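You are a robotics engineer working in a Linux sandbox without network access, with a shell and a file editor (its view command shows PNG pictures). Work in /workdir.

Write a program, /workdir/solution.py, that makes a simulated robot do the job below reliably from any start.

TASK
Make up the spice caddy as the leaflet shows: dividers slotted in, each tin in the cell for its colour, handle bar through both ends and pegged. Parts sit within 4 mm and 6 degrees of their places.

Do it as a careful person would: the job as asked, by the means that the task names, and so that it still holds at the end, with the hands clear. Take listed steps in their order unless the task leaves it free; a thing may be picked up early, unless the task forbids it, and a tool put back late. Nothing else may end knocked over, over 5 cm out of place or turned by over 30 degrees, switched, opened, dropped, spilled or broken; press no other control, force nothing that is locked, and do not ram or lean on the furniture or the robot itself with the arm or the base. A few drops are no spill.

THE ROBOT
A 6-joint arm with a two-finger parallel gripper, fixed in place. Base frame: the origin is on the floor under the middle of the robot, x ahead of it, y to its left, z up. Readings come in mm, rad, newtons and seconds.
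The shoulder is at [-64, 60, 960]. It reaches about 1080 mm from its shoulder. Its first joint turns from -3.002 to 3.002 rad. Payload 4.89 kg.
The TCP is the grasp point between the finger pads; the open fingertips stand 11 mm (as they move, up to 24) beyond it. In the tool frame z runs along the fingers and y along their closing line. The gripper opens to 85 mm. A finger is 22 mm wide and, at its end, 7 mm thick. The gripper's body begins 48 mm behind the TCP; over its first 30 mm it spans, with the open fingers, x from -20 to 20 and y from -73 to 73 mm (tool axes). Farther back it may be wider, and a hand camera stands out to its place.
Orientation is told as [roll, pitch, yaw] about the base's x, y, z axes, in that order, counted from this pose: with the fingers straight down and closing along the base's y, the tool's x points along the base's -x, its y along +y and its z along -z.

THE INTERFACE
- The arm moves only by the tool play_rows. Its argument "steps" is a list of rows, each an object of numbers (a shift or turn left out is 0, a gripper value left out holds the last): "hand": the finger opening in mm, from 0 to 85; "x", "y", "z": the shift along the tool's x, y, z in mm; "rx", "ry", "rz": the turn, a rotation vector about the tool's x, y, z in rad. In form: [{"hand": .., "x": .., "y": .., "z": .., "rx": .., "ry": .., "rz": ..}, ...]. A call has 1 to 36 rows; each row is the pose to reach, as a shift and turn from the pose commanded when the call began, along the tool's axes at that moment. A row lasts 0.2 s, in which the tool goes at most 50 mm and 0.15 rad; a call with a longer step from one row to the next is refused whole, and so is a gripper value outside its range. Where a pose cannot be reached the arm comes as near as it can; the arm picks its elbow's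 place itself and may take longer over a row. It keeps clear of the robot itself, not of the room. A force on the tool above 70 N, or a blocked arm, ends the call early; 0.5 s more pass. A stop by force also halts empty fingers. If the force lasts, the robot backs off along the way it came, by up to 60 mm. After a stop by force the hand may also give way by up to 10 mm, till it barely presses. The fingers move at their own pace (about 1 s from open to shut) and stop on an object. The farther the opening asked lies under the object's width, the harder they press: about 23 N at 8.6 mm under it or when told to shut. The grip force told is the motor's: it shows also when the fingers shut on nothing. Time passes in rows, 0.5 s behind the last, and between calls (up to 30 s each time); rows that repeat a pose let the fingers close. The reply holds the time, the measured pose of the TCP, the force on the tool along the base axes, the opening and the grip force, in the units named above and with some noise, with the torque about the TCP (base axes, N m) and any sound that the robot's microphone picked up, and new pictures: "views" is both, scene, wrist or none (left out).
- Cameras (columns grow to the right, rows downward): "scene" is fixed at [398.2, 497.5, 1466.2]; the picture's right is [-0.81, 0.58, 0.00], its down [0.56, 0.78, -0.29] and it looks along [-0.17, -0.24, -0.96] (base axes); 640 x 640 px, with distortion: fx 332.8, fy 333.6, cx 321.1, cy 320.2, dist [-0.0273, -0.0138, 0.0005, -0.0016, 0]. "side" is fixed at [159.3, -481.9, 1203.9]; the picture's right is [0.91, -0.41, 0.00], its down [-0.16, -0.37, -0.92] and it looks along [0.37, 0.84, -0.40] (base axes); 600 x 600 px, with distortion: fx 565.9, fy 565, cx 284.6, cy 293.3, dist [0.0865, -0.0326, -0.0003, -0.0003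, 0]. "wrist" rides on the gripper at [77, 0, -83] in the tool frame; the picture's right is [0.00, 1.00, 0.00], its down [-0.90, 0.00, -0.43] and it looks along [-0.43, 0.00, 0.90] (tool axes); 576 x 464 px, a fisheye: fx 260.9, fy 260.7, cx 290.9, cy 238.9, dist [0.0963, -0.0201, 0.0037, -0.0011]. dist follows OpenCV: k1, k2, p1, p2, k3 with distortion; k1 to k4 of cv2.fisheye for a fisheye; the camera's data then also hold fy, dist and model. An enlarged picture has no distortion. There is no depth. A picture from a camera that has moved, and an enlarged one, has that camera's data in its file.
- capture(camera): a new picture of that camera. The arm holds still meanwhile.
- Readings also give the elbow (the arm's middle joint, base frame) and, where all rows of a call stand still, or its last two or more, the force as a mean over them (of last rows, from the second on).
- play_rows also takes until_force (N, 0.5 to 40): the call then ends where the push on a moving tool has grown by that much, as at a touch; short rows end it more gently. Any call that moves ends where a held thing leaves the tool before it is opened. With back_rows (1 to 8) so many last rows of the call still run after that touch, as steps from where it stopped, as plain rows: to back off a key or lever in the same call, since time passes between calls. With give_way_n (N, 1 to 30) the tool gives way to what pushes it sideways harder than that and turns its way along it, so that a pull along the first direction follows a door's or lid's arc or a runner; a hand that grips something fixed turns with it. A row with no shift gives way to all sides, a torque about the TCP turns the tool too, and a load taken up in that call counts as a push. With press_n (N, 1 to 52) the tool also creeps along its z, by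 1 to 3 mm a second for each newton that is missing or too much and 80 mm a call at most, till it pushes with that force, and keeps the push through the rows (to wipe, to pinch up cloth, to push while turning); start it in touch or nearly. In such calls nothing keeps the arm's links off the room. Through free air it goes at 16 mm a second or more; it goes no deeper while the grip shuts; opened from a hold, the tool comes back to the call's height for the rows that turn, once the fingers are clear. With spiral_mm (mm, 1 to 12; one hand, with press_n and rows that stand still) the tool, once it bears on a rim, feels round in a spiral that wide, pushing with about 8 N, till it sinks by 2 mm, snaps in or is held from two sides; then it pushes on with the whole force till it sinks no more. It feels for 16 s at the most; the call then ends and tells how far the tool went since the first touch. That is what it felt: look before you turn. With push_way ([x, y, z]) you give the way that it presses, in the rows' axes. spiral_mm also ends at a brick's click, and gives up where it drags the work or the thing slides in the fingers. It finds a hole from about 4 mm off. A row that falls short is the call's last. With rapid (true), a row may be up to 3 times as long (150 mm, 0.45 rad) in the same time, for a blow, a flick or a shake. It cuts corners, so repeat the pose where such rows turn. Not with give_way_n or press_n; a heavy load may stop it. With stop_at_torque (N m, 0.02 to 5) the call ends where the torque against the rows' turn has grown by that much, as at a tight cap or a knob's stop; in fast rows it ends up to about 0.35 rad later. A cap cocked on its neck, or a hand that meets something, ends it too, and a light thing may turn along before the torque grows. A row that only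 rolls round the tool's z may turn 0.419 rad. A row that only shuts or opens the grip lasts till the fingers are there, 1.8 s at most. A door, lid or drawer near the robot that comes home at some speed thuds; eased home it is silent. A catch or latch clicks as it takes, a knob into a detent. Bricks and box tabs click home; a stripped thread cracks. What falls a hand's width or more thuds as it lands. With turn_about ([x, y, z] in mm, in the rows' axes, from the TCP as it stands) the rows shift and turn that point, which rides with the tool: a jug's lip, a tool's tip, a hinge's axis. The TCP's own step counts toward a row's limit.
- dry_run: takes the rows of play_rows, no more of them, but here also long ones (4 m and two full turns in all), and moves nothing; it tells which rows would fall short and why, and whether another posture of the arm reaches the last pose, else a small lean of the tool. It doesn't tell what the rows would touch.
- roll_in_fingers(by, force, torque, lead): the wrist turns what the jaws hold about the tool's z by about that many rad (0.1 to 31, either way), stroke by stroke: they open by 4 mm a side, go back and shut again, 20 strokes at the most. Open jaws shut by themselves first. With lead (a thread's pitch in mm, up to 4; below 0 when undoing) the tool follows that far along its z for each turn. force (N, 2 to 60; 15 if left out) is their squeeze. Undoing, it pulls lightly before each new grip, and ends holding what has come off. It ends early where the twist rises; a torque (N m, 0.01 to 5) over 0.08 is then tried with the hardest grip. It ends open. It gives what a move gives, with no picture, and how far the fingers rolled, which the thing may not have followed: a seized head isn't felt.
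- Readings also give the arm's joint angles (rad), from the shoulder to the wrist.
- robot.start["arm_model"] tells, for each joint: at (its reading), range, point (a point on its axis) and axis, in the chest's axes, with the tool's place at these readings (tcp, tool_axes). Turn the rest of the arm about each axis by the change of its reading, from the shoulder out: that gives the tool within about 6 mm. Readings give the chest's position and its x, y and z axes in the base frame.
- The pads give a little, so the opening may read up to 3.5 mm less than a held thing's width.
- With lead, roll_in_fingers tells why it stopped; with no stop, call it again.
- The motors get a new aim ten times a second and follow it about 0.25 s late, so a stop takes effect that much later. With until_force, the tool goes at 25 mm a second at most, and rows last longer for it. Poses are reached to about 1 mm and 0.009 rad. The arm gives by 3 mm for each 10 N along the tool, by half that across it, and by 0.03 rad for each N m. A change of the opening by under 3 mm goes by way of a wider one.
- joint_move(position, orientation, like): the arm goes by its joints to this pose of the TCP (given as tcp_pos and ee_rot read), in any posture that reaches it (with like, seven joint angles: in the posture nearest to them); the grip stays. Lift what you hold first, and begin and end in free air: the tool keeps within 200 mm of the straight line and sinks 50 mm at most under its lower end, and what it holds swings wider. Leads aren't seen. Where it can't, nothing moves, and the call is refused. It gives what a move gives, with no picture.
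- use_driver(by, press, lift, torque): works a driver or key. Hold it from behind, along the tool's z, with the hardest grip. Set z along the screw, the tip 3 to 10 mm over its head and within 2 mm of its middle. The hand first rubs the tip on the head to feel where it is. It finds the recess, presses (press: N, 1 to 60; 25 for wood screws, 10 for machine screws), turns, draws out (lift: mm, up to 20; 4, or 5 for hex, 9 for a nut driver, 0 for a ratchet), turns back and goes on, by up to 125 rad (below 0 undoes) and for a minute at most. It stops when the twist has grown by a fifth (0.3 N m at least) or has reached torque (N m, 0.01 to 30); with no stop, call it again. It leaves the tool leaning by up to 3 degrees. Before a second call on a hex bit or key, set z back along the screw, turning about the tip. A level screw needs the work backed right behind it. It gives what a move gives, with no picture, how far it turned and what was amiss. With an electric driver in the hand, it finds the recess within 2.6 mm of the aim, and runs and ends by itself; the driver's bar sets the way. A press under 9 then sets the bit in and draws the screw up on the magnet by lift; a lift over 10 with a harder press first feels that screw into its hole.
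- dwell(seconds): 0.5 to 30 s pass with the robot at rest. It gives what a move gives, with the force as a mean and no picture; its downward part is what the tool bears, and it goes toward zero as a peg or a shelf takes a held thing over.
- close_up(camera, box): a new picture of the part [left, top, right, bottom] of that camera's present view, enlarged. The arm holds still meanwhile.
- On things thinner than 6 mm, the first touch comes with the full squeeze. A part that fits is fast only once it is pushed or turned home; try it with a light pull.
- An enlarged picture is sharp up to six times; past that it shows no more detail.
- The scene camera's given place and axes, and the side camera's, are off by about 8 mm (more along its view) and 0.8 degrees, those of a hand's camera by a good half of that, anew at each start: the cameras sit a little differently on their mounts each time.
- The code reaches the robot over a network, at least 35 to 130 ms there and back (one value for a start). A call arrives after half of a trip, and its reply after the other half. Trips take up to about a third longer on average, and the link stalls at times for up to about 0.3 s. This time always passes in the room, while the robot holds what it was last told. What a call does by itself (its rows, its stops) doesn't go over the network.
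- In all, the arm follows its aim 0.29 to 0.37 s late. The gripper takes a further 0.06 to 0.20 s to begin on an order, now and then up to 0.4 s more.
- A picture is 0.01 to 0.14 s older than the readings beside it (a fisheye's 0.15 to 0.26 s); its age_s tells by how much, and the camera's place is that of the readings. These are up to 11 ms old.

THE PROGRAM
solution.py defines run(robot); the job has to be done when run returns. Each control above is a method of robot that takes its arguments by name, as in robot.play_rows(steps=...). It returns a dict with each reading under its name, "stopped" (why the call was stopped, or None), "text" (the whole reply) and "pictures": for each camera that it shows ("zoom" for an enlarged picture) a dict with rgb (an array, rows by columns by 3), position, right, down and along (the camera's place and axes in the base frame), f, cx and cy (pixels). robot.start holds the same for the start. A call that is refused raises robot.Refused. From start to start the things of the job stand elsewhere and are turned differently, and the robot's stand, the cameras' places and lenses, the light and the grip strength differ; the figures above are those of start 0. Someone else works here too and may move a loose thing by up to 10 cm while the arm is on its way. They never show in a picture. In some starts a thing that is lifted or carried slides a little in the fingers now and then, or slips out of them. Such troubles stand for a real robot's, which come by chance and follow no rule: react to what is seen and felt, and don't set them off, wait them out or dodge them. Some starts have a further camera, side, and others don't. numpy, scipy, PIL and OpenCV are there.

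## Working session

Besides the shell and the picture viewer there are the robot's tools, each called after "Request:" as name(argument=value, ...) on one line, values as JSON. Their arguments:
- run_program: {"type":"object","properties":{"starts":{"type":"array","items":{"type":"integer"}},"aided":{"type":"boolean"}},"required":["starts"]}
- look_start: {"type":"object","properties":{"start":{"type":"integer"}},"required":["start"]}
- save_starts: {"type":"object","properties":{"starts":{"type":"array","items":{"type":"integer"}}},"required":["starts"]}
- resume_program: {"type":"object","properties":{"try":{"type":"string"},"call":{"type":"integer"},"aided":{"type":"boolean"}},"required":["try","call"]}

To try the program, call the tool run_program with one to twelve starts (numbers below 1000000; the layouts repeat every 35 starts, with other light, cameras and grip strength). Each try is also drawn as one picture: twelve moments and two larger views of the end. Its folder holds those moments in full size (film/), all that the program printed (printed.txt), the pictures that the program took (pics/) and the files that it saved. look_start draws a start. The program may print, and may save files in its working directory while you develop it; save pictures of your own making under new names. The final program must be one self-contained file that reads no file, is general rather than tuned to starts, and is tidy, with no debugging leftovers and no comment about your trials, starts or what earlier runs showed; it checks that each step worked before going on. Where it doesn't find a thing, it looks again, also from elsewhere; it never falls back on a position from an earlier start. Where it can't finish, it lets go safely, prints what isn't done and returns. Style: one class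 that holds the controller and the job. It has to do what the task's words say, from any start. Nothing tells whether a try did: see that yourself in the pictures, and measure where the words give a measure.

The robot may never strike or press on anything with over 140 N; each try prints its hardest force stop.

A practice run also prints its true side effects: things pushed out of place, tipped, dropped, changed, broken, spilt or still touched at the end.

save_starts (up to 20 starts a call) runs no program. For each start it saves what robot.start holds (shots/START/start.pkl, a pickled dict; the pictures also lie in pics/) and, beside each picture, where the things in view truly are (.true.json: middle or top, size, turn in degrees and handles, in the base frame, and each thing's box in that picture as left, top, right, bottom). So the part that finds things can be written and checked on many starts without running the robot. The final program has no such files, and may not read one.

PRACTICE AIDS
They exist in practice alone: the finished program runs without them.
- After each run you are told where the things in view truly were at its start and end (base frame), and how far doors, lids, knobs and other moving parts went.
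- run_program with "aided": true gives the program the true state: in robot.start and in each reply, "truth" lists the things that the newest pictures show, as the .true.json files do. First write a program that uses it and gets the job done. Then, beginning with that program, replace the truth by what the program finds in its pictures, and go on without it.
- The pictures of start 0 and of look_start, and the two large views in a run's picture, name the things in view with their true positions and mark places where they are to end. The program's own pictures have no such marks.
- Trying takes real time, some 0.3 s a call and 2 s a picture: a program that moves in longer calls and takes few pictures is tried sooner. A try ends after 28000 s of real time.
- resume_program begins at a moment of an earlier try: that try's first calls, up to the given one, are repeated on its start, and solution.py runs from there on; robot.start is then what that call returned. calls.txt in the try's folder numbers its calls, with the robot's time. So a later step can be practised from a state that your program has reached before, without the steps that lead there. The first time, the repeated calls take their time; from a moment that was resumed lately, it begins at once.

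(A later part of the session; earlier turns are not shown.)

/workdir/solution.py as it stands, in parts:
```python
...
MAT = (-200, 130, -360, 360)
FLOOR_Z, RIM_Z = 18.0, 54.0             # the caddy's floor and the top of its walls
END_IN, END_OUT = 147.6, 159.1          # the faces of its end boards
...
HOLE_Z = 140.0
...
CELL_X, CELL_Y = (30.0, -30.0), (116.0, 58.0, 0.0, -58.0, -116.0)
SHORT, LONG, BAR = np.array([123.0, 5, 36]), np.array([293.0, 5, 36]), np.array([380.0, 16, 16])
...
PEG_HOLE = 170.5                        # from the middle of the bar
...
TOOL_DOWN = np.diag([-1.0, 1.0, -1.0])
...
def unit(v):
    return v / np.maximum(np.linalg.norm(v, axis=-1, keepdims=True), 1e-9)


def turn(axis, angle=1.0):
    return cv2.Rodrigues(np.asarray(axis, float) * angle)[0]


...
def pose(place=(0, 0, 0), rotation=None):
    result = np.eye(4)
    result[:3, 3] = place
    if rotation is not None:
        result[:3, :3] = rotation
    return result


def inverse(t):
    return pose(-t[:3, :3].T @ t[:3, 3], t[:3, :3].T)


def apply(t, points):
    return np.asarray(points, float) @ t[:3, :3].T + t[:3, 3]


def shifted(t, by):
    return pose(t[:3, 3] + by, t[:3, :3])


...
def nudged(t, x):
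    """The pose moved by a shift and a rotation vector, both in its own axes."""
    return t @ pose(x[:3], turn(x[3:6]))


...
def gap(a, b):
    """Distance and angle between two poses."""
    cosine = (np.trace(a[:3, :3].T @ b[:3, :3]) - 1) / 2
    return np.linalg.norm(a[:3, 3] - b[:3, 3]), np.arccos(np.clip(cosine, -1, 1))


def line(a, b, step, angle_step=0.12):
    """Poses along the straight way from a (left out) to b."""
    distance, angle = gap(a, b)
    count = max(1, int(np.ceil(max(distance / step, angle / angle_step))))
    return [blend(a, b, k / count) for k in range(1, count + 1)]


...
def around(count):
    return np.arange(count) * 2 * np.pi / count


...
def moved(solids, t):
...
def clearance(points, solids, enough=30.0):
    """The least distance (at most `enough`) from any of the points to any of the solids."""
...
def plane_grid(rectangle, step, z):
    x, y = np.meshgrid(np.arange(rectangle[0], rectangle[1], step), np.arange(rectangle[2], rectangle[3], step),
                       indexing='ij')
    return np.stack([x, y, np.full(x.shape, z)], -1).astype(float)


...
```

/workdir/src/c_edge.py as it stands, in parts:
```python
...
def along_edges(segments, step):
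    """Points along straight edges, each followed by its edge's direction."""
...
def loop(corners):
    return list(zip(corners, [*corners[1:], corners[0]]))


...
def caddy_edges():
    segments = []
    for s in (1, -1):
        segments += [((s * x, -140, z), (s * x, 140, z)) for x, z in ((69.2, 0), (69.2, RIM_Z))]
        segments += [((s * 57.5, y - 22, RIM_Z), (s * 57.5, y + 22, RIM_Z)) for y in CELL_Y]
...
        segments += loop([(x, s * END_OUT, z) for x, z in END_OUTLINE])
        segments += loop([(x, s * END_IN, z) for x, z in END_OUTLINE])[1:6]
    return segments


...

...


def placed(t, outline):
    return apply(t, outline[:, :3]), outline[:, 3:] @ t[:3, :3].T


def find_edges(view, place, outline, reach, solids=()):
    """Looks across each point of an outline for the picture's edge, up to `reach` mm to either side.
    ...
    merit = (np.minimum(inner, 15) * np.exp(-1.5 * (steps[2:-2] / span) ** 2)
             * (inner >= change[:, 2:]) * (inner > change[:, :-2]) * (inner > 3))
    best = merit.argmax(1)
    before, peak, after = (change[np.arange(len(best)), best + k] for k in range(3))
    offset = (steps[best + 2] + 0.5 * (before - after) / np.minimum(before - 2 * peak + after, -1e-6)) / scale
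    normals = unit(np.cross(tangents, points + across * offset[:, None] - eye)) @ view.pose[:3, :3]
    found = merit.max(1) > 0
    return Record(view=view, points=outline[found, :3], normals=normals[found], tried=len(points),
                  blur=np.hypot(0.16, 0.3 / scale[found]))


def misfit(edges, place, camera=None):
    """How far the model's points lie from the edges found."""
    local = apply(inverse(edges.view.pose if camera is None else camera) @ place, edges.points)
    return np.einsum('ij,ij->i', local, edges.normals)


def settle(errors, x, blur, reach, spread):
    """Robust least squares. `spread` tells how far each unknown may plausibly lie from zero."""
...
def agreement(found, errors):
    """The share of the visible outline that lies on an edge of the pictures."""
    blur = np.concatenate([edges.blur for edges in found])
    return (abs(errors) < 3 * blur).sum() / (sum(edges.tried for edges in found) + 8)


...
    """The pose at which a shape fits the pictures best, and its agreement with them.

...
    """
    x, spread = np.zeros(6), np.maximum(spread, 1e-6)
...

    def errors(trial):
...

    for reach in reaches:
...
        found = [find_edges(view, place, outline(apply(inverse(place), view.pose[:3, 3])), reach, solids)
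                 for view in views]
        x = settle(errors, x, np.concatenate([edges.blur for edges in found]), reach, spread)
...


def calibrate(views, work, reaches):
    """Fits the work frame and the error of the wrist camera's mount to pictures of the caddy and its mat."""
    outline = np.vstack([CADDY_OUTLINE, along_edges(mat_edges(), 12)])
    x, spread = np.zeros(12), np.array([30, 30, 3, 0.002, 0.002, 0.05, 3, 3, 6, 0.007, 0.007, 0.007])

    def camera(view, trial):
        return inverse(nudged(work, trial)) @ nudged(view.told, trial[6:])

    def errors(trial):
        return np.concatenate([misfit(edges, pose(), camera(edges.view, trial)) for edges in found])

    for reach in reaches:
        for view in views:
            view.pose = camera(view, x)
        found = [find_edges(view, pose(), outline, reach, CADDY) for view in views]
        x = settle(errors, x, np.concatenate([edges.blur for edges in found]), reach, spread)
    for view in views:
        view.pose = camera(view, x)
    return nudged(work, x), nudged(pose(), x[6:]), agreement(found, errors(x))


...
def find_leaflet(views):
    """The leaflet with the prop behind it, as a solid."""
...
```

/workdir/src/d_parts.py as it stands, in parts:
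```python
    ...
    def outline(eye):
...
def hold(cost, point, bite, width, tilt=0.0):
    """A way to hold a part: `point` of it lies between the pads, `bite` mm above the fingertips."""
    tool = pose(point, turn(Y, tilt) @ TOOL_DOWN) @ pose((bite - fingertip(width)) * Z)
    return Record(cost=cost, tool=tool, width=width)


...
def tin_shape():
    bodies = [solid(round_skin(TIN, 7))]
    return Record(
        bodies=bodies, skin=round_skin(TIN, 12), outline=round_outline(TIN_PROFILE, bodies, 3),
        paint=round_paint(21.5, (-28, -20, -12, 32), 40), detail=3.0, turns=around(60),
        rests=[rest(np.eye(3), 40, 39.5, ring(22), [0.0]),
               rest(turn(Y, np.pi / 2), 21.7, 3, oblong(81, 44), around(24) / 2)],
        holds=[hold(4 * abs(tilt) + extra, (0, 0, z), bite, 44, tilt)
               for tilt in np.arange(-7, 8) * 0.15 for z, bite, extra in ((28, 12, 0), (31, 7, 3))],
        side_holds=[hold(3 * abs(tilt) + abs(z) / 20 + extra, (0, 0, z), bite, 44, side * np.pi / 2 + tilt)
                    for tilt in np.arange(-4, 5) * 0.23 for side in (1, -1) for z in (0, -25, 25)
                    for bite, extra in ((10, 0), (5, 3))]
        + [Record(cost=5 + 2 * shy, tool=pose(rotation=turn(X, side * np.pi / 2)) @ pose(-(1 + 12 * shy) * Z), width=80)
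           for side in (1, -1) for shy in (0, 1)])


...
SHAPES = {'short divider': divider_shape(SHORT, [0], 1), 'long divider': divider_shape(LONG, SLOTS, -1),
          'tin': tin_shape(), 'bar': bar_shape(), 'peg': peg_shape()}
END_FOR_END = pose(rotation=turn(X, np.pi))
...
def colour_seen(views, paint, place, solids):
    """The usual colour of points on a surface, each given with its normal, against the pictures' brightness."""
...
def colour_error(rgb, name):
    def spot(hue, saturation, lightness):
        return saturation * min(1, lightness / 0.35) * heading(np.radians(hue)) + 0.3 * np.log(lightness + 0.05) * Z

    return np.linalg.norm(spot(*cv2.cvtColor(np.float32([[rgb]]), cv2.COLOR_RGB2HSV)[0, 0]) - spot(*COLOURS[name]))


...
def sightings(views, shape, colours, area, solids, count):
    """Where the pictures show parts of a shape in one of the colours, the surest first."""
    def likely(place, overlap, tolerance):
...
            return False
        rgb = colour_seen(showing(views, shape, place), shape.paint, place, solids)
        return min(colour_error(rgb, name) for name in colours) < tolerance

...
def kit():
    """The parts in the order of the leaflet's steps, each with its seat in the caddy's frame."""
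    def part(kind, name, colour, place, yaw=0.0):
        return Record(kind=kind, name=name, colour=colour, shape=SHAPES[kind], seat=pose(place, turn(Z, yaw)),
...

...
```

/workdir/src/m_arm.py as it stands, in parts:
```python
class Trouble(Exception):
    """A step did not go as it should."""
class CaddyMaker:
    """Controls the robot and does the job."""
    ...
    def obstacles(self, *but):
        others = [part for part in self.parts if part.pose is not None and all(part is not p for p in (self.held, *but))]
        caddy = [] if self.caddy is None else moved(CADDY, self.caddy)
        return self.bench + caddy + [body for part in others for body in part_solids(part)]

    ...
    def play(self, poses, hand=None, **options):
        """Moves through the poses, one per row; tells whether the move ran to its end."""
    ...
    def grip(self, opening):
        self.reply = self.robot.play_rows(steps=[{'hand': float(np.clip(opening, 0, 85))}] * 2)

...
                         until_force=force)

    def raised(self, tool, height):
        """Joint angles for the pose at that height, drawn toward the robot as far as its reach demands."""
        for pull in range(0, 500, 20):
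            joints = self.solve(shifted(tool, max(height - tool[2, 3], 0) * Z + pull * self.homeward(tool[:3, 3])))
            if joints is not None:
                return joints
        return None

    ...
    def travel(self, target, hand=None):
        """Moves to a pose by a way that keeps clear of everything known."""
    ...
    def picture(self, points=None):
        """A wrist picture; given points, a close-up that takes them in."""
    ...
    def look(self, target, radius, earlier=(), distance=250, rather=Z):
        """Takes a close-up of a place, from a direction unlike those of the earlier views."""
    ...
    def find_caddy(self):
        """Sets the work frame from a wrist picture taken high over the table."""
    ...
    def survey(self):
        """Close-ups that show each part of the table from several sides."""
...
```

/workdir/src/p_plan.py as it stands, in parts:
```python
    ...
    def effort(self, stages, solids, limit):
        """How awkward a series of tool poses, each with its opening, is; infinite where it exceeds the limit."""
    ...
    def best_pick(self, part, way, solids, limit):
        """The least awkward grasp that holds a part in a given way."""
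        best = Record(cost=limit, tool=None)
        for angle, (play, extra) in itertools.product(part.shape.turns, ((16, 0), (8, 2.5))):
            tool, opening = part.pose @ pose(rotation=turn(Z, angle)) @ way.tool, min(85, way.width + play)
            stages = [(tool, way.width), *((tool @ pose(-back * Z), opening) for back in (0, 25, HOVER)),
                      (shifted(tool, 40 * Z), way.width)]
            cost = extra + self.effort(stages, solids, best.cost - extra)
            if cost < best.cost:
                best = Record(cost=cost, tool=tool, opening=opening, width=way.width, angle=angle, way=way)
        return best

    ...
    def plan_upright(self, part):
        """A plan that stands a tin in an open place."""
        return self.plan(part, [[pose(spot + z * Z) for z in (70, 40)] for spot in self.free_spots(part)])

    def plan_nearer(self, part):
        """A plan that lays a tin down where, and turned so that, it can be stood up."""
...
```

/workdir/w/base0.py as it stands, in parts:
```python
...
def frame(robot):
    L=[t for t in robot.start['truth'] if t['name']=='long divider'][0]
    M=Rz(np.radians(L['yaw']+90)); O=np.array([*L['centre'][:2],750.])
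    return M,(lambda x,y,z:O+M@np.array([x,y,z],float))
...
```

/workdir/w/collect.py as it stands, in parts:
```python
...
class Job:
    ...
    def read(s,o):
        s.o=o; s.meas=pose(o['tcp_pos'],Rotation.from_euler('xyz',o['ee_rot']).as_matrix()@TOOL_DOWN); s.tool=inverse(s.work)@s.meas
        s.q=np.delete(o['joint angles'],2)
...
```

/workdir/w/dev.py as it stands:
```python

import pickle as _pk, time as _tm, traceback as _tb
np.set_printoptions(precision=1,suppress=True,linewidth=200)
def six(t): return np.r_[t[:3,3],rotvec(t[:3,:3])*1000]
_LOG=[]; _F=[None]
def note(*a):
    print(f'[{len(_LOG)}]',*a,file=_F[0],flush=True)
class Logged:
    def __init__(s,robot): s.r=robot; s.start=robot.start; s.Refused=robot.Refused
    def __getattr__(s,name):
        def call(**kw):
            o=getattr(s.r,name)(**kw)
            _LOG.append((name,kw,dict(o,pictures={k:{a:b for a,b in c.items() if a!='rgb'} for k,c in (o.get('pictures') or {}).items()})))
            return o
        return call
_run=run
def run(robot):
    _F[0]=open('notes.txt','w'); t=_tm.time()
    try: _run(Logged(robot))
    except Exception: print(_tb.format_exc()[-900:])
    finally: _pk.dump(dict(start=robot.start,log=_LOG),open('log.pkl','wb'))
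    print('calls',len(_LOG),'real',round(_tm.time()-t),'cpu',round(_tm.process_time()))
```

```bash
cd /workdir && python3 - <<'E'
s=open('src/c_edge.py').read()
a=s.index('def fit_shape'); b=s.index('def calibrate')
s=s[:a]+'''def fit_shape(views, outline, guess, reaches, spread, solids=(), pivot=None):
    """The pose at which a shape fits the pictures best, and its agreement with them.

    `outline` gives the shape's edges as they are seen from an eye in its own frame. `spread` tells how freely the
    shape may shift along and turn about the axes of `pivot` (the work frame's, if left out).
    """
    x, spread = np.zeros(6), np.maximum(spread, 1e-6)
    pivot = pose(guess[:3, 3]) if pivot is None else pivot
    offset = inverse(pivot) @ guess

    def errors(trial):
        return np.concatenate([misfit(edges, nudged(pivot, trial) @ offset) for edges in found])

    for reach in reaches:
        place = nudged(pivot, x) @ offset
        found = [find_edges(view, place, outline(apply(inverse(place), view.pose[:3, 3])), reach, solids)
                 for view in views]
        x = settle(errors, x, np.concatenate([edges.blur for edges in found]), reach, spread)
    return nudged(pivot, x) @ offset, agreement(found, errors(x))


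'''+s[b:]
s=s.replace("np.hypot(0.12, 0.3","np.hypot(0.16, 0.3")
s=s.replace('''        segments += loop([(x, s * END_OUT''','''        segments += [((x - 22, s * 142.7, RIM_Z), (x + 22, s * 142.7, RIM_Z)) for x in CELL_X]
        segments += loop([(x, s * END_OUT''')
s=s.replace('''def placed(t''','''CADDY_OUTLINE = along_edges(caddy_edges(), 4)


def placed(t''').replace("np.vstack([along_edges(caddy_edges(), 5), along","np.vstack([CADDY_OUTLINE, along")
open('src/c_edge.py','w').write(s)
s=open('src/d_parts.py').read()
s=s.replace("        if clearance(apply(place, shape.skin), solids) < -overlap:","        if clearance(place[None, :3, 3], solids) < 1 or clearance(apply(place, shape.skin), solids) < -overlap:")
s=s.replace("detail=3.0, turns=around(36)","detail=3.0, turns=around(60)")
open('src/d_parts.py','w').write(s)
s=open('src/p_plan.py').read()
s=s.replace("width=way.width, angle=angle)","width=way.width, angle=angle, way=way)")
open('src/p_plan.py','w').write(s)
E
cat > src/n_track.py <<'E'
    # ------------------------------------------------------------ keeping track of things

    def take_stock(self, views, area=(-290, 300, -560, 560)):
        """Gives the parts whose places are unknown those that the pictures show."""
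        for kind in ('tin', 'bar', 'long divider', 'short divider', 'peg'):
            wanted = [part for part in self.parts if part.kind == kind and part.pose is None]
            seen = wanted and sightings(views, SHAPES[kind], {part.colour for part in wanted}, area, self.obstacles(),
                                        10 + len(wanted))
            if seen:
                costs = [[10 * colour_error(sighting.rgb, part.colour) ** 2 - 2 * sighting.fit
                          + (gap(sighting.pose, part.seat)[0] / 3000) ** 2 for sighting in seen] for part in wanted]
                for row, column in zip(*linear_sum_assignment(costs)):
                    wanted[row].pose = seen[column].pose
                    note('found', wanted[row].name, seen[column].pose[:3, 3], seen[column].pose[:3, 2], round(seen[column].fit, 2), round(colour_error(seen[column].rgb, wanted[row].colour), 2), len(seen))

    def get_bearings(self):
        """Finds the caddy, calibrates the wrist camera and finds the parts."""
        overview = self.find_caddy()
        views = self.survey()
        self.work, self.mount, fit = calibrate([overview, *views], self.work, (14, 10, 7, 5, 3, 2, 1.5, 1, 1))
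        note('calib', six(self.work), six(self.mount), round(fit, 2))
        if fit < 0.5:
            raise Trouble('the wrist camera could not be calibrated')
        self.bench += find_leaflet([overview, *views])
        mat = plane_grid(np.add(MAT, (10, -10, 10, -10)), 25, 0.0).reshape(-1, 3)
        grey = colour_seen(views, np.hstack([mat, np.tile(Z, (len(mat), 1))]), pose(), self.obstacles())
        self.cast[:] = grey / grey.mean()
        self.parts = kit()
        self.take_stock(views)

    def search(self, part):
        """Looks for a part round where it was last, then all over the table."""
        views = []
        if part.last is not None:
            x, y = part.last[:2]
            for count in (2, 2):
                for _ in range(count):
                    views.append(self.look(np.array([x, y, 30.0]), 170, views, 380))
                self.take_stock(views, (x - 160, x + 160, y - 160, y + 160))
                if part.pose is not None:
                    return
        self.take_stock(views + self.survey())
        if part.pose is None:
            raise Trouble('it was not found')

    def lose(self, part, why):
        part.last, part.pose, part.done = part.pose[:3, 3], None, False
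        return Trouble(why)

    def track_caddy(self, view):
        """Follows the caddy, which stands loose on the mat, and all that is in it."""
        solids = self.obstacles() + (moved(self.held.shape.bodies, self.tool @ self.in_hand) if self.held else [])
        place, fit = fit_shape([view], lambda eye: CADDY_OUTLINE, self.caddy, (4, 2.5, 1.5, 1), [2, 2, 0.4, 0, 0, 0.01], solids)
        note('caddy', six(place), round(fit, 2))
        if fit > 0.4:
            for part in self.parts:
                if part.done:
                    part.pose = place @ inverse(self.caddy) @ part.pose
            self.caddy = place

    def close_up(self, part):
        """A close-up of a part and a little of what is round it."""
        return self.picture(apply(part.pose, part.shape.skin + 12 * np.sign(part.shape.skin)))

    def measure(self, part, views, spread):
        """Corrects a part's pose from pictures; tells whether they show it near where it should be."""
        reaches = part.shape.detail * np.array([2, 1.4, 1, 0.6, 0.4, 0.3])
        place, fit = max((fit_shape(views, part.shape.outline, part.pose, reaches[first:], spread, self.obstacles(part))
                          for first in (0, 3)), key=lambda result: result[1])
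        note('measure', part.name, place[:3, 3] - part.pose[:3, 3], six(place @ inverse(part.pose))[3:], round(fit, 2))
        if fit > 0.45:
            part.pose = place
        return fit > 0.45

    def check_hold(self):
        """Makes sure that the part is still in the fingers, and sees how it sits there."""
        part, tool = self.held, self.tool
        part.pose = tool @ self.in_hand
        view = self.close_up(part)
        tool = self.tool
        reaches = part.shape.detail * np.array([4, 3, 2, 1.4, 1, 0.6, 0.4, 0.3])
        place, fit = max((fit_shape([view], part.shape.outline, tool @ self.in_hand, reaches[first:],
                                    [3, 0.7, 3, 0.005, 0.05, 0.005], self.obstacles(), tool @ pose(12 * Z))
                          for first in (0, 5)), key=lambda result: result[1])
        note('in hand', part.name, six(inverse(tool) @ place @ inverse(self.in_hand)), round(fit, 2), self.opening)
        if fit > 0.45:
            self.in_hand = inverse(tool) @ place

E
cat > src/q_job.py <<'E'
    # ------------------------------------------------------------ handling parts

    def withdraw(self, opening):
        """Opens the fingers and draws the hand back along itself."""
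        self.grip(opening)
        self.held = None
        target = self.tool @ pose(-HOVER * Z)
        self.play(line(self.tool, target, 12) + [target] * 2)

    def grasp(self, part, pick):
        """Takes hold of a part after a last look at it; tells False if that look calls for a new plan."""
        self.travel(pick.tool @ pose(-HOVER * Z), pick.opening)
        planned = part.pose
        if not self.measure(part, [self.close_up(part)], [5, 5, 0.4, 0.003, 0.003, 0.05]):
            raise self.lose(part, 'it is no longer where it was')
        tool = part.pose @ inverse(planned) @ pick.tool
        if gap(tool, pick.tool)[0] > 3 or gap(tool, pick.tool)[1] > 0.04:
            return False
        if not self.feel([tool @ pose(-40 * Z), tool], 4):
            self.withdraw(pick.opening)
            raise self.lose(part, 'the fingers met something on their way to it')
        self.grip(pick.width - 12)
        note('grasp', part.name, six(inverse(tool) @ self.tool), self.opening, self.force)
        if not -4.5 < self.opening - pick.width < 2.5:
            self.withdraw(pick.opening)
            raise self.lose(part, 'the fingers did not close on it')
        self.held = part
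        self.in_hand = pose((inverse(self.tool) @ tool)[:3, 3] * [1, 0, 1]) @ inverse(pick.way.tool)
        return True

    def guide(self, route, force, beyond=0.0):
        """Feels the held part along a route, and on by `beyond`; tells by how much it stopped short of the end."""
        direction = unit(route[-1][:3, 3] - route[-2][:3, 3])
        self.feel([place @ inverse(self.in_hand) for place in (*route[:-1], shifted(route[-1], beyond * direction))], force)
        note('guide', six(inverse(route[-1]) @ self.tool @ self.in_hand), self.force, str(self.reply['stopped'])[:40])
        return (route[-1] - self.tool @ self.in_hand)[:3, 3] @ direction

    def carry_out(self, part, plan, seating=False):
        """Picks a part up and puts it down at the end of the plan's route."""
        note('plan', part.name, round(plan.cost, 1), 'hold', six(plan.pick.way.tool @ pose(rotation=TOOL_DOWN)), plan.pick.opening, 'to', plan.route[-1][:3, 3])
        planned = self.seat_of(part) if seating else pose()
        if not self.grasp(part, plan.pick):
            return
        self.play(line(self.tool, shifted(self.tool, 40 * Z), 8))
        self.travel(plan.route[0] @ inverse(self.in_hand))
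        self.guide(plan.route[:2], 4)
        for _ in range(4):
            self.play([self.tool])
            self.check_hold()
            route = plan.route[1:]
            if seating:
                self.track_caddy(self.picture())
                route = [self.seat_of(part) @ inverse(planned) @ place for place in route]
            if self.guide(route, 5, 0 if part.kind == 'bar' else 3) < 6:
                break
            self.feel([route[-2] @ inverse(self.in_hand), route[0] @ inverse(self.in_hand)], 15)
        else:
            raise Trouble('it does not go in')
        part.pose = self.tool @ self.in_hand
        self.withdraw(plan.pick.width + RELEASE)
        self.inspect(part)

    def inspect(self, part):
        if not self.measure(part, [self.close_up(part)], [3, 3, 1, 0.02, 0.02, 0.02]):
            raise self.lose(part, 'it is not where it was put')

    # ------------------------------------------------------------ the job

    def seat_of(self, part):
        """Where a part belongs; a peg goes by the bar's hole."""
        seat = self.caddy @ part.seat
        if part.kind != 'peg':
            return seat
        bar = next(other for other in self.parts if other.kind == 'bar')
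        holes = apply(bar.pose, [(-PEG_HOLE, 0, 0), (PEG_HOLE, 0, 0)])
        return pose([*min(holes, key=lambda hole: np.linalg.norm(hole - seat[:3, 3]))[:2], seat[2, 3]], seat[:3, :3])

    def seated(self, part):
        error = inverse(self.caddy @ part.seat) @ part.pose
        if np.linalg.norm(error[:3, 3]) < 30: note('seated?', part.name, error[:3, 3], error[:2, 2] * 57)
        return np.linalg.norm(error[:3, 3]) < (1.8 if part.kind == 'bar' else 3.0) and error[2, 2] > np.cos(0.08)

    def routes_in(self, part):
        """The ways to a part's seat: where careful moving begins, where the last look is taken, and on to the end."""
        seat = self.seat_of(part)
        if part.kind == 'long divider':
            return [[shifted(seat @ pose(rotation=turn(Z, side * yaw)), rise * Z)
                     for yaw, rise in ((0.35, 110), (0.35, 43), (0, 43), (0, 0))] for side in (1, -1)]
        if part.kind == 'bar':
            return [[seat @ pose(side * back * X) for back in (385, 358, 153)] for side in (1, -1)]
        rises = {'short divider': (70, 44, 0), 'tin': (105, 90, 45, 0), 'peg': (60, 33, 0)}[part.kind]
        return [[shifted(seat, rise * Z) for rise in rises]]

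    def threaded(self, bar):
        """Whether the bar passes through one of the caddy's holes."""
        holes = apply(inverse(bar.pose) @ self.caddy, [(0, side * (END_IN + END_OUT) / 2, HOLE_Z) for side in (1, -1)])
        return (abs(holes) < BAR / 2).all(1).any()

    def draw_through(self, bar):
        """Takes the threaded bar near its leading end and draws it through the second hole to its seat."""
        seat = self.seat_of(bar)
        if seat[:3, 0] @ bar.pose[:3, 0] < 0:
            seat = seat @ pose(rotation=turn(Z, np.pi))
        behind = (inverse(seat) @ bar.pose)[0, 3]
        route = [seat @ pose(behind * X), seat]
        solids, options = self.obstacles(bar), []
        for x, tilt, angle in itertools.product((120, 90, 60), (0, -0.3, 0.3), around(2)):
            way = hold((120 - x) / 15 + 5 * abs(tilt), (-np.sign(behind) * np.cos(angle) * x, 0, 0), 5.5, 16, tilt)
            tools = [place @ pose(rotation=turn(Z, angle)) @ way.tool for place in (bar.pose, seat)]
            cost = way.cost + self.effort([(tool @ pose(-back * Z), 30) for tool in tools for back in (0, HOVER)], solids, 40)
            options.append(Record(cost=cost, tool=tools[0], opening=30, width=16, angle=angle, way=way))
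        pick = min(options, key=lambda option: option.cost)
        note('draw', behind, pick.cost)
        if np.isinf(pick.cost):
            raise Trouble('it cannot be reached')
        if self.grasp(bar, pick):
            self.guide([place @ pose(rotation=turn(Z, pick.angle)) for place in route], 8)
            bar.pose = self.tool @ self.in_hand
            self.withdraw(30)
            self.inspect(bar)

    def advance(self, part):
        """Takes a part one move nearer to its seat."""
        if part.kind == 'bar':
            part.pose = max(part.pose, part.pose @ END_FOR_END, key=lambda place: place[2, 2])
            if self.threaded(part):
                return self.draw_through(part)
        plan = self.plan(part, self.routes_in(part), limit=8 if part.kind == 'tin' and not part.staged else 40)
        if plan:
            return self.carry_out(part, plan, seating=True)
        if part.kind == 'tin':
            plan = self.plan_upright(part)
            part.staged = True
            if abs(part.pose[2, 2]) < 0.5 and not (plan and plan.cost < 10):
                plan = self.plan_nearer(part) or plan
        if not plan:
            raise Trouble('no way to take it was found')
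        self.carry_out(part, plan)

    def fit_in(self, part):
        for _ in range(7):
            try:
                if part.pose is None:
                    self.search(part)
                if not self.seated(part):
                    self.advance(part)
                part.done = self.seated(part)
                if part.done:
                    return
            except Trouble as trouble:
                note('TROUBLE', part.name, trouble)
                print(f'{part.name}: {trouble}')
                if self.held:
                    raise
        raise Trouble(f'the {part.name} could not be fitted')

    def make_up(self):
        self.get_bearings()
        for part in self.parts:
            self.fit_in(part)


def run(robot):
    CaddyMaker(robot).make_up()
E
python3 - <<'E'
s=open('/workdir/src/m_arm.py').read()
a=s.index('    def feel('); b=s.index('    def raised')
s=s[:a]+'''    def feel(self, targets, force):
        """Moves straight from pose to pose unless something pushes back; tells whether it arrived."""
        return self.play([step for a, b in zip([self.tool, *targets], targets) for step in line(a, b, 7, 0.04)],
                         until_force=force)

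'''+s[b:]
open('/workdir/src/m_arm.py','w').write(s)
s=open('/workdir/src/d_parts.py').read().replace("pose=None, done=False)","pose=None, last=None, staged=False, done=False)"); open('/workdir/src/d_parts.py','w').write(s)
E
cat > w/mk.sh <<'E'
#!/bin/bash
cd /workdir
if [ "$1" = final ]; then cat src/[a-z]_*.py | grep -v -E '(^|[ :])note\(' > solution.py; else cat src/[a-z]_*.py w/dev.py $1 > solution.py; fi
python3 -c "import solution" && wc -l solution.py
E
chmod +x w/mk.sh; w/mk.sh
```

```text
1342 solution.py
```

Request:
run_program(starts=[7])

```text
start 7: the program ran to its end; ended at 89 s after 51 calls; force stops 0; side effects: none; picture: runs/008_start7/film.png
truly, at the start (base frame, mm): short divider middle [430.0, 652.0, 768.0], turned 0.0 degrees; short divider middle [430.0, 698.0, 768.0], turned 0.0 degrees; short divider middle [430.0, 208.0, 768.0], turned 0.0 degrees; short divider middle [430.0, 162.0, 768.0], turned 0.0 degrees; long divider middle [440.0, 430.0, 768.0], turned -90.0 degrees; black spice tin middle [405.0, 824.0, 780.0], turned -18.0 degrees; green spice tin middle [578.0, 165.0, 790.0], turned 126.0 degrees; pink spice tin middle [320.0, 554.0, 780.0], turned 100.0 degrees; white spice tin middle [315.0, 166.0, 780.0], turned 118.0 degrees; blue spice tin middle [665.0, 227.0, 790.0], turned 19.0 degrees; red spice tin middle [683.0, 129.0, 790.0], turned 157.0 degrees; yellow spice tin middle [486.0, 831.0, 780.0], turned 21.0 degrees; purple spice tin middle [446.0, 26.0, 780.0], turned 122.0 degrees; orange spice tin middle [332.0, 483.0, 780.0], turned -6.0 degrees; teal spice tin middle [625.0, 718.0, 790.0], turned 99.0 degrees; handle bar middle [388.0, 430.0, 768.0], turned -90.0 degrees
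truly, at the end (base frame, mm): short divider middle [430.0, 652.0, 768.0], turned 0.0 degrees; short divider middle [430.0, 698.0, 768.0], turned 0.0 degrees; short divider middle [430.0, 208.0, 768.0], turned 0.0 degrees; short divider middle [430.0, 162.0, 768.0], turned 0.0 degrees; long divider middle [440.0, 430.0, 768.0], turned -90.0 degrees; black spice tin middle [405.0, 824.0, 780.0], turned -18.0 degrees; green spice tin middle [578.0, 165.0, 790.0], turned 126.0 degrees; pink spice tin middle [320.0, 554.0, 780.0], turned 100.0 degrees; white spice tin middle [315.0, 166.0, 780.0], turned 118.0 degrees; blue spice tin middle [665.0, 227.0, 790.0], turned 19.0 degrees; red spice tin middle [683.0, 129.0, 790.0], turned 157.0 degrees; yellow spice tin middle [486.0, 831.0, 780.0], turned 21.0 degrees; purple spice tin middle [446.0, 26.0, 780.0], turned 122.0 degrees; orange spice tin middle [332.0, 483.0, 780.0], turned -6.0 degrees; teal spice tin middle [625.0, 718.0, 790.0], turned 99.0 degrees; handle bar middle [388.0, 430.0, 768.0], turned -90.0 degrees
short divider 1: no way to take it was found
short divider 1: no way to take it was found
short divider 1: no way to take it was found
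short divider 1: no way to take it was found
short divider 1: no way to take it was found
short divider 1: no way to take it was found
short divider 1: no way to take it was found
Traceback (most recent call last):
  File "solution.py", line 1339, in run
    try: _run(Logged(robot))
         ~~~~^^^^^^^^^^^^^^^
  File "solution.py", line 1320, in run
    CaddyMaker(robot).make_up()
    ~~~~~~~~~~~~~~~~~~~~~~~~~^^
  File "solution.py", line 1316, in make_up
    self.fit_in(part)
    ~~~~~~~~~~~^^^^^^
  File "solution.py", line 1311, in fit_in
    raise Trouble(f'the {part.name} could not be fitted')
<run_path>.Trouble: the short divider 1 could not be fitted

calls 51 real 100 cpu 34
```

```bash
cd /workdir && tr -s ' ' < runs/008_start7/notes.txt | cut -c1-130 | head -90
```

```text
[51] calib [561.1 429.9 748.5 -0.6 -1. -0.4] [-6.7 4. 1.1 9.6 0.4 2.6] 0.87
[51] found black tin [-155.4 394. 30.2] [ 0. -0. 1.] 0.89 0.16 10
[51] found green tin [ 18. -265. 39.8] [0. 0. 1.] 0.88 0.21 10
[51] found pink tin [-240. 124. 30.2] [ 0. -0. 1.] 0.82 0.09 10
[51] found white tin [-244.9 -263.9 32.5] [-0. -0. -1.] 0.79 0.09 10
[51] found blue tin [ 105.1 -203. 39.7] [0. 0. 1.] 0.87 0.1 10
[51] found red tin [ 123.1 -300.9 39.7] [0. 0. 1.] 0.86 0.17 10
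[51] found yellow tin [-74. 401. 30.3] [ 0. -0. 1.] 0.86 0.09 10
[51] found purple tin [-113.9 -403.9 29.8] [0. 0. 1.] 0.88 0.07 10
[51] found orange tin [-228.1 53. 30.2] [ 0. -0. 1.] 0.89 0.06 10
[51] found teal tin [ 65. 288. 40.1] [ 0. -0. 1.] 0.88 0.08 10
[51] found handle bar [-172.4 0. 18.1] [ 0. -0. 1.] 0.96 0.04 1
[51] found long divider [-120.2 0. 18.2] [ 0. -0. 1.] 0.87 0.17 1
[51] found short divider 1 [-130.3 -268. 18.2] [0. 0. 1.] 0.92 0.11 4
[51] found short divider 2 [-130.2 -222. 18.3] [0. 0. 1.] 0.95 0.08 4
[51] found short divider 3 [-130.3 222. 18.6] [-0. -0. 1.] 0.87 0.06 4
[51] found short divider 4 [-130.3 268. 18.4] [ 0. -0. 1.] 0.92 0.03 4
[51] found right peg [-111.1 -351. 31.8] [ 0. -0. 1.] 0.91 0.01 2
[51] found left peg [185.8 270. 21.5] [-0. -0. 1.] 0.89 0.14 2
[51] TROUBLE short divider 1 no way to take it was found
[51] TROUBLE short divider 1 no way to take it was found
[51] TROUBLE short divider 1 no way to take it was found
[51] TROUBLE short divider 1 no way to take it was found
[51] TROUBLE short divider 1 no way to take it was found
[51] TROUBLE short divider 1 no way to take it was found
[51] TROUBLE short divider 1 no way to take it was found
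```

```bash
cd /workdir && wc -l src/*.py w/dev.py && cat src/a_geom.py
```

```text
  297 src/a_geom.py
   65 src/b_view.py
  196 src/c_edge.py
  222 src/d_parts.py
  206 src/m_arm.py
   88 src/n_track.py
   82 src/p_plan.py
  164 src/q_job.py
   22 w/dev.py
 1342 total
"""Makes up the spice caddy: dividers, tins, handle bar and pegs.

Lengths are in mm. Once the caddy is found, all poses (4 x 4 matrices) are in the work frame: its origin is
under the middle of the caddy on the top of the mat, x runs from the caddy's front to its back, z is up.
"""
import itertools
from contextlib import contextmanager
from functools import lru_cache
from types import SimpleNamespace as Record

import cv2
import numpy as np
from scipy import fft, ndimage
from scipy.optimize import linear_sum_assignment
from scipy.spatial import ConvexHull
from scipy.spatial.transform import Rotation

X, Y, Z = np.eye(3)

# The kit.
MAT_HEIGHT = 750.0                      # over the floor; a first guess that the survey refines
TABLE_Z = -10.0
TABLE = (-280, 510, -595, 595)
MAT = (-200, 130, -360, 360)
FLOOR_Z, RIM_Z = 18.0, 54.0             # the caddy's floor and the top of its walls
END_IN, END_OUT = 147.6, 159.1          # the faces of its end boards
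END_OUTLINE = [(-69.2, 0), (-69.2, 66), (-21.7, 156), (-12.8, 161.8), (12.8, 161.8), (21.7, 156), (69.2, 66),
               (69.2, 0)]
HOLE_Z = 140.0
SLOTS = (-87.0, -29.0, 29.0, 87.0)
CELL_X, CELL_Y = (30.0, -30.0), (116.0, 58.0, 0.0, -58.0, -116.0)
SHORT, LONG, BAR = np.array([123.0, 5, 36]), np.array([293.0, 5, 36]), np.array([380.0, 16, 16])
SHORT_STANDS = [(-130.0, y) for y in (-268.0, -222.0, 222.0, 268.0)]
LONG_STAND = (-120.0, 0.0)
PEG_HOLDERS, HOLDER_TOP = [(-150.0, -322.0), (-150.0, 322.0)], 25.0
LEAFLET = [(0, -210, -5), (0, 210, -5), (149, 210, 253), (149, -210, 253)]      # from the middle of its foot
PEG_HOLE = 170.5                        # from the middle of the bar
TIN = ((-40.0, 40.0, 22.0),)                            # cylinders round the axis: from, to, radius
PEG = ((-32.0, -8.0, 4.0), (-8.0, 8.0, 7.0))            # counted from the middle of the head
TIN_PROFILE = ((-40, 19), (-38, 21.4), (25, 21.4), (25, 21.9), (39.5, 22))      # heights and radii
PEG_PROFILE = ((-31.7, 2.3), (-25, 3.9), (-7.6, 3.9), (-7.6, 6.8), (6.6, 6.8), (7.8, 5.7))

# The leaflet's plan, back row first and each row from the left, with each colour's hue, saturation and lightness.
ROWS = (('black', 'green', 'pink', 'white', 'blue'), ('red', 'yellow', 'purple', 'orange', 'teal'))
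COLOURS = {'black': (30, 0.2, 0.26), 'green': (112, 0.48, 0.52), 'pink': (352, 0.4, 0.72), 'white': (33, 0.18, 0.75),
           'blue': (224, 0.47, 0.53), 'red': (6, 0.77, 0.7), 'yellow': (45, 0.8, 0.77), 'purple': (280, 0.41, 0.52),
           'orange': (26, 0.77, 0.9), 'teal': (177, 0.48, 0.5),
           'brass': (39, 0.77, 0.6), 'walnut': (22, 0.5, 0.6), 'birch': (38, 0.32, 0.75)}

# The robot.
TOOL_DOWN = np.diag([-1.0, 1.0, -1.0])
UPPER_ARM, FOREARM, WRIST_SIDE, WRIST_AHEAD, TOOL_LENGTH = 425.0, 392.0, 134.0, 100.0, 242.0
ARM_RADIUS = 44.0
JOINT_LOW = np.array([-2.9, -1.2, 0.12, -0.9, 0.35, -2.98])
JOINT_HIGH = np.array([2.9, 1.9, 2.75, 4.2, 2.79, 2.98])
CAMERA_PLACE, CAMERA_PITCH = np.array([77.0, 0.0, -82.0]), 0.4442
HOVER, RELEASE = 70.0, 7.0              # the hand's distance for the last look; its added opening to let go


# ---------------------------------------------------------------- poses

def unit(v):
    return v / np.maximum(np.linalg.norm(v, axis=-1, keepdims=True), 1e-9)


def turn(axis, angle=1.0):
    return cv2.Rodrigues(np.asarray(axis, float) * angle)[0]


def rotvec(rotation):
    return Rotation.from_matrix(rotation).as_rotvec()


def pose(place=(0, 0, 0), rotation=None):
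    result = np.eye(4)
    result[:3, 3] = place
    if rotation is not None:
        result[:3, :3] = rotation
    return result


def inverse(t):
    return pose(-t[:3, :3].T @ t[:3, 3], t[:3, :3].T)


def apply(t, points):
    return np.asarray(points, float) @ t[:3, :3].T + t[:3, 3]


def shifted(t, by):
    return pose(t[:3, 3] + by, t[:3, :3])


def turned(t, rotation, about):
    return pose(about + rotation @ (t[:3, 3] - about), rotation @ t[:3, :3])


def nudged(t, x):
    """The pose moved by a shift and a rotation vector, both in its own axes."""
    return t @ pose(x[:3], turn(x[3:6]))


def blend(a, b, share):
    step = rotvec(a[:3, :3].T @ b[:3, :3])
    return pose(a[:3, 3] + share * (b[:3, 3] - a[:3, 3]), a[:3, :3] @ turn(step, share))


def gap(a, b):
    """Distance and angle between two poses."""
    cosine = (np.trace(a[:3, :3].T @ b[:3, :3]) - 1) / 2
    return np.linalg.norm(a[:3, 3] - b[:3, 3]), np.arccos(np.clip(cosine, -1, 1))


def line(a, b, step, angle_step=0.12):
    """Poses along the straight way from a (left out) to b."""
    distance, angle = gap(a, b)
    count = max(1, int(np.ceil(max(distance / step, angle / angle_step))))
    return [blend(a, b, k / count) for k in range(1, count + 1)]


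def heading(angle):
    return np.array([np.cos(angle), np.sin(angle), 0.0])


def axis_frame(axis):
    """A rotation whose z is the given axis and whose y is level."""
    side = unit(np.cross(Z, axis)) if abs(axis[2]) < 0.9999 else Y
    return np.column_stack([np.cross(side, axis), side, axis])


def around(count):
    return np.arange(count) * 2 * np.pi / count


def within(rectangle, points, margin=0.0):
    x, y = np.asarray(points)[..., 0], np.asarray(points)[..., 1]
    return ((x > rectangle[0] + margin) & (x < rectangle[1] - margin)
            & (y > rectangle[2] + margin) & (y < rectangle[3] - margin))


def ground(points):
    return np.where(within(MAT, points), 0.0, TABLE_Z)


CAMERA = pose(CAMERA_PLACE, turn(Y, -CAMERA_PITCH) @ turn(Z, np.pi / 2))


# ---------------------------------------------------------------- the arm, about its first axis

def arm_joints(tool):
    """Joint angles (elbow up) for a tool pose, or None where it is out of comfortable reach."""
    wrist = tool[:3, 3] - TOOL_LENGTH * tool[:3, 2]
    radius = np.hypot(wrist[0], wrist[1])
    if radius < 240:
        return None
    pan = np.arctan2(wrist[1], wrist[0]) - np.arcsin(WRIST_SIDE / radius)
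    n = turn(Z, -pan) @ tool[:3, :3] @ TOOL_DOWN
    pitch, lean, roll = np.arctan2(n[0, 2], n[2, 2]), np.arcsin(np.clip(n[1, 2], -1, 1)), np.arctan2(n[1, 0], n[1, 1])
    ahead = np.sqrt(radius ** 2 - WRIST_SIDE ** 2) - WRIST_AHEAD * np.cos(pitch)
    up = wrist[2] + WRIST_AHEAD * np.sin(pitch)
    cosine = (ahead ** 2 + up ** 2 - UPPER_ARM ** 2 - FOREARM ** 2) / (2 * UPPER_ARM * FOREARM)
    if abs(cosine) > 1:
        return None
    elbow = np.arccos(cosine)
    shoulder = np.arctan2(ahead, up) - np.arctan2(FOREARM * np.sin(elbow), UPPER_ARM + FOREARM * cosine)
    q = np.array([pan, shoulder, elbow, shoulder + elbow - pitch, np.pi / 2 + lean, -roll])
    return q if np.all(q > JOINT_LOW) and np.all(q < JOINT_HIGH) else None


def arm_links(q):
    """The tool pose, and points along the middle of the forearm and wrist."""
    pan = turn(Z, q[0])
    pitch = q[1] + q[2] - q[3]
    elbow = UPPER_ARM * np.array([np.sin(q[1]), 0, np.cos(q[1])])
    first = elbow + FOREARM * np.array([np.sin(q[1] + q[2]), 0, np.cos(q[1] + q[2])])
    second = first + WRIST_SIDE * Y
    third = second + WRIST_AHEAD * np.array([np.cos(pitch), 0, -np.sin(pitch)])
    rotation = turn(Y, pitch) @ turn(X, np.pi / 2 - q[4]) @ turn(Z, -q[5]) @ TOOL_DOWN
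    spine = np.vstack([np.linspace(elbow + 7 * Y, first + 7 * Y, 14), np.linspace(first - 18 * Y, second, 6),
                       np.linspace(1.2 * second - 0.2 * third, third, 5),
                       np.linspace(third - 20 * rotation[:, 2], third + 60 * rotation[:, 2], 4)])
    return pose(pan @ (third + TOOL_LENGTH * rotation[:, 2]), pan @ rotation), spine @ pan.T


def fingertip(opening):
    """How far the fingertips stand beyond the TCP."""
    return np.sqrt(57.15 ** 2 - (opening / 2 - 5.7) ** 2) - 32.8


def box_skin(low, high, step):
    """Points on the faces of a box."""
    ticks = [np.linspace(a, b, int(np.ceil(abs(b - a) / step)) + 1) for a, b in zip(low, high)]
    points = np.stack(np.meshgrid(*ticks), -1).reshape(-1, 3)
    return points[(np.isclose(points, low) | np.isclose(points, high)).any(1)]


def round_skin(sections, step):
    """Points on the sides of a stack of cylinders."""
    return np.array([radius * heading(a) + z * Z for low, high, radius in sections
                     for z in np.linspace(low, high, int(np.ceil((high - low) / step)) + 1)
                     for a in around(max(6, int(6.3 * radius / step)))])


@lru_cache(maxsize=None)
def hand_skin(opening):
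    """Points on the gripper and its camera, in the tool frame."""
    tip, y = fingertip(opening), opening / 2
    knuckle = np.array([0, 60 + 0.12 * opening, -60 - 0.2 * opening])
    link = [np.array([x, y + 27, tip - 47]) * (1 - s) + (knuckle + x * X) * s
            for x in (-14, 0, 14) for s in np.linspace(0, 1.15, 6)]
    finger = np.vstack([box_skin((-11, y, tip - 37), (11, y + 7, tip), 7.5),
                        box_skin((-7, y + 13, tip - 37), (7, y + 13, tip - 6), 8),
                        box_skin((-14, y + 2, tip - 52), (14, y + 26, tip - 39), 14), link])
    camera = apply(CAMERA, box_skin((-14, -14, -27), (14, 14, 2), 15))
    return np.vstack([finger, finger * [1, -1, 1], camera, [(48, 0, -103), (60, 0, -98)],
                      box_skin((-20, -36, -82), (20, 36, -48), 18), round_skin([(-190, -86, 38)], 20),
                      box_skin((-53, -13, -110), (-30, 13, -74), 13)])


# ---------------------------------------------------------------- solids

def solid(corners, margin=0.0):
    """A convex obstacle. The margin is extra room that moves should leave around it."""
    corners = np.asarray(corners, float)
    planes = np.unique(ConvexHull(corners).equations.round(4), axis=0)
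    return Record(corners=corners, planes=planes, low=corners.min(0), high=corners.max(0), margin=margin)


def moved(solids, t):
    result = []
    for body in solids:
        corners = apply(t, body.corners)
        result.append(Record(corners=corners, planes=body.planes @ inverse(t), low=corners.min(0), high=corners.max(0),
                             margin=body.margin))
    return result


def box_corners(low, high):
    return np.array(list(itertools.product(*zip(low, high))), float)


def block(low, high, margin=0.0):
    return solid(box_corners(low, high), margin)


def clearance(points, solids, enough=30.0):
    """The least distance (at most `enough`) from any of the points to any of the solids."""
    least, low, high = enough, points.min(0), points.max(0)
    for body in solids:
        if max((body.low - high).max(), (low - body.high).max()) - body.margin >= least:
            continue
        outside = np.maximum(np.maximum(body.low - points, points - body.high), 0)
        outside = np.sqrt(np.einsum('ij,ij->i', outside, outside))
        near = outside <= max(least + body.margin, 0)
        if near.any():
            depth = (body.planes[:, :3] @ points[near].T + body.planes[:, 3:]).max(0)
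            least = min(least, np.where(depth > 0, np.maximum(depth, outside[near]), depth).min() - body.margin)
    return least


def hidden(points, eye, solids):
    """Which points have a solid between themselves and the eye."""
    result = np.zeros(len(points), bool)
    low, high = np.minimum(points.min(0), eye), np.maximum(points.max(0), eye)
    for body in solids:
        if (body.low > high).any() or (body.high < low + 1).any():
            continue
        start = body.planes[:, :3] @ points.T + body.planes[:, 3:] + 1.0
        slope = body.planes[:, :3] @ (eye - points).T
        cut = -start / np.where(abs(slope) < 1e-9, 1e-9, slope)
        result |= np.where(slope <= -1e-9, cut, 0).max(0) < np.where(slope > -1e-9, cut, 1).min(0)
    return result


def caddy_solids():
    result = [block((-69.2, -END_OUT, 0), (69.2, END_OUT, FLOOR_Z))]
    for s in (1, -1):
        result.append(block((s * 57.5, -END_IN, 0), (s * 69.2, END_IN, RIM_Z)))
        result.append(solid([(x, s * y, z) for x, z in END_OUTLINE for y in (END_IN, END_OUT)]))
    return result


def bench_solids():
    """The table and the wall behind it, and the mat with its stands."""
    result = [block((TABLE[0], TABLE[2], -700), (TABLE[1], 1500, TABLE_Z), -2),
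              block((MAT[0], MAT[2], -100), (MAT[1], MAT[3], 0), -2),
              block((TABLE[1] - 70, -1500, 100), (TABLE[1] + 100, 1500, 1500))]
    result += [block((x + d - 9, y - 12, 0), (x + d + 9, y + 12, 10)) for x, y in SHORT_STANDS for d in (-36, 36)]
    result += [block((-132, y - 9, 0), (-108, y + 9, 10)) for y in (-87, 87)]
    result += [block((-188, y - 7, 0), (-156, y + 7, 10)) for y in (-110, 110)]
    result += [solid(round_skin([(0, HOLDER_TOP, 13)], 9) + [x, y, 0]) for x, y in PEG_HOLDERS]
    return result


CADDY = caddy_solids()
```

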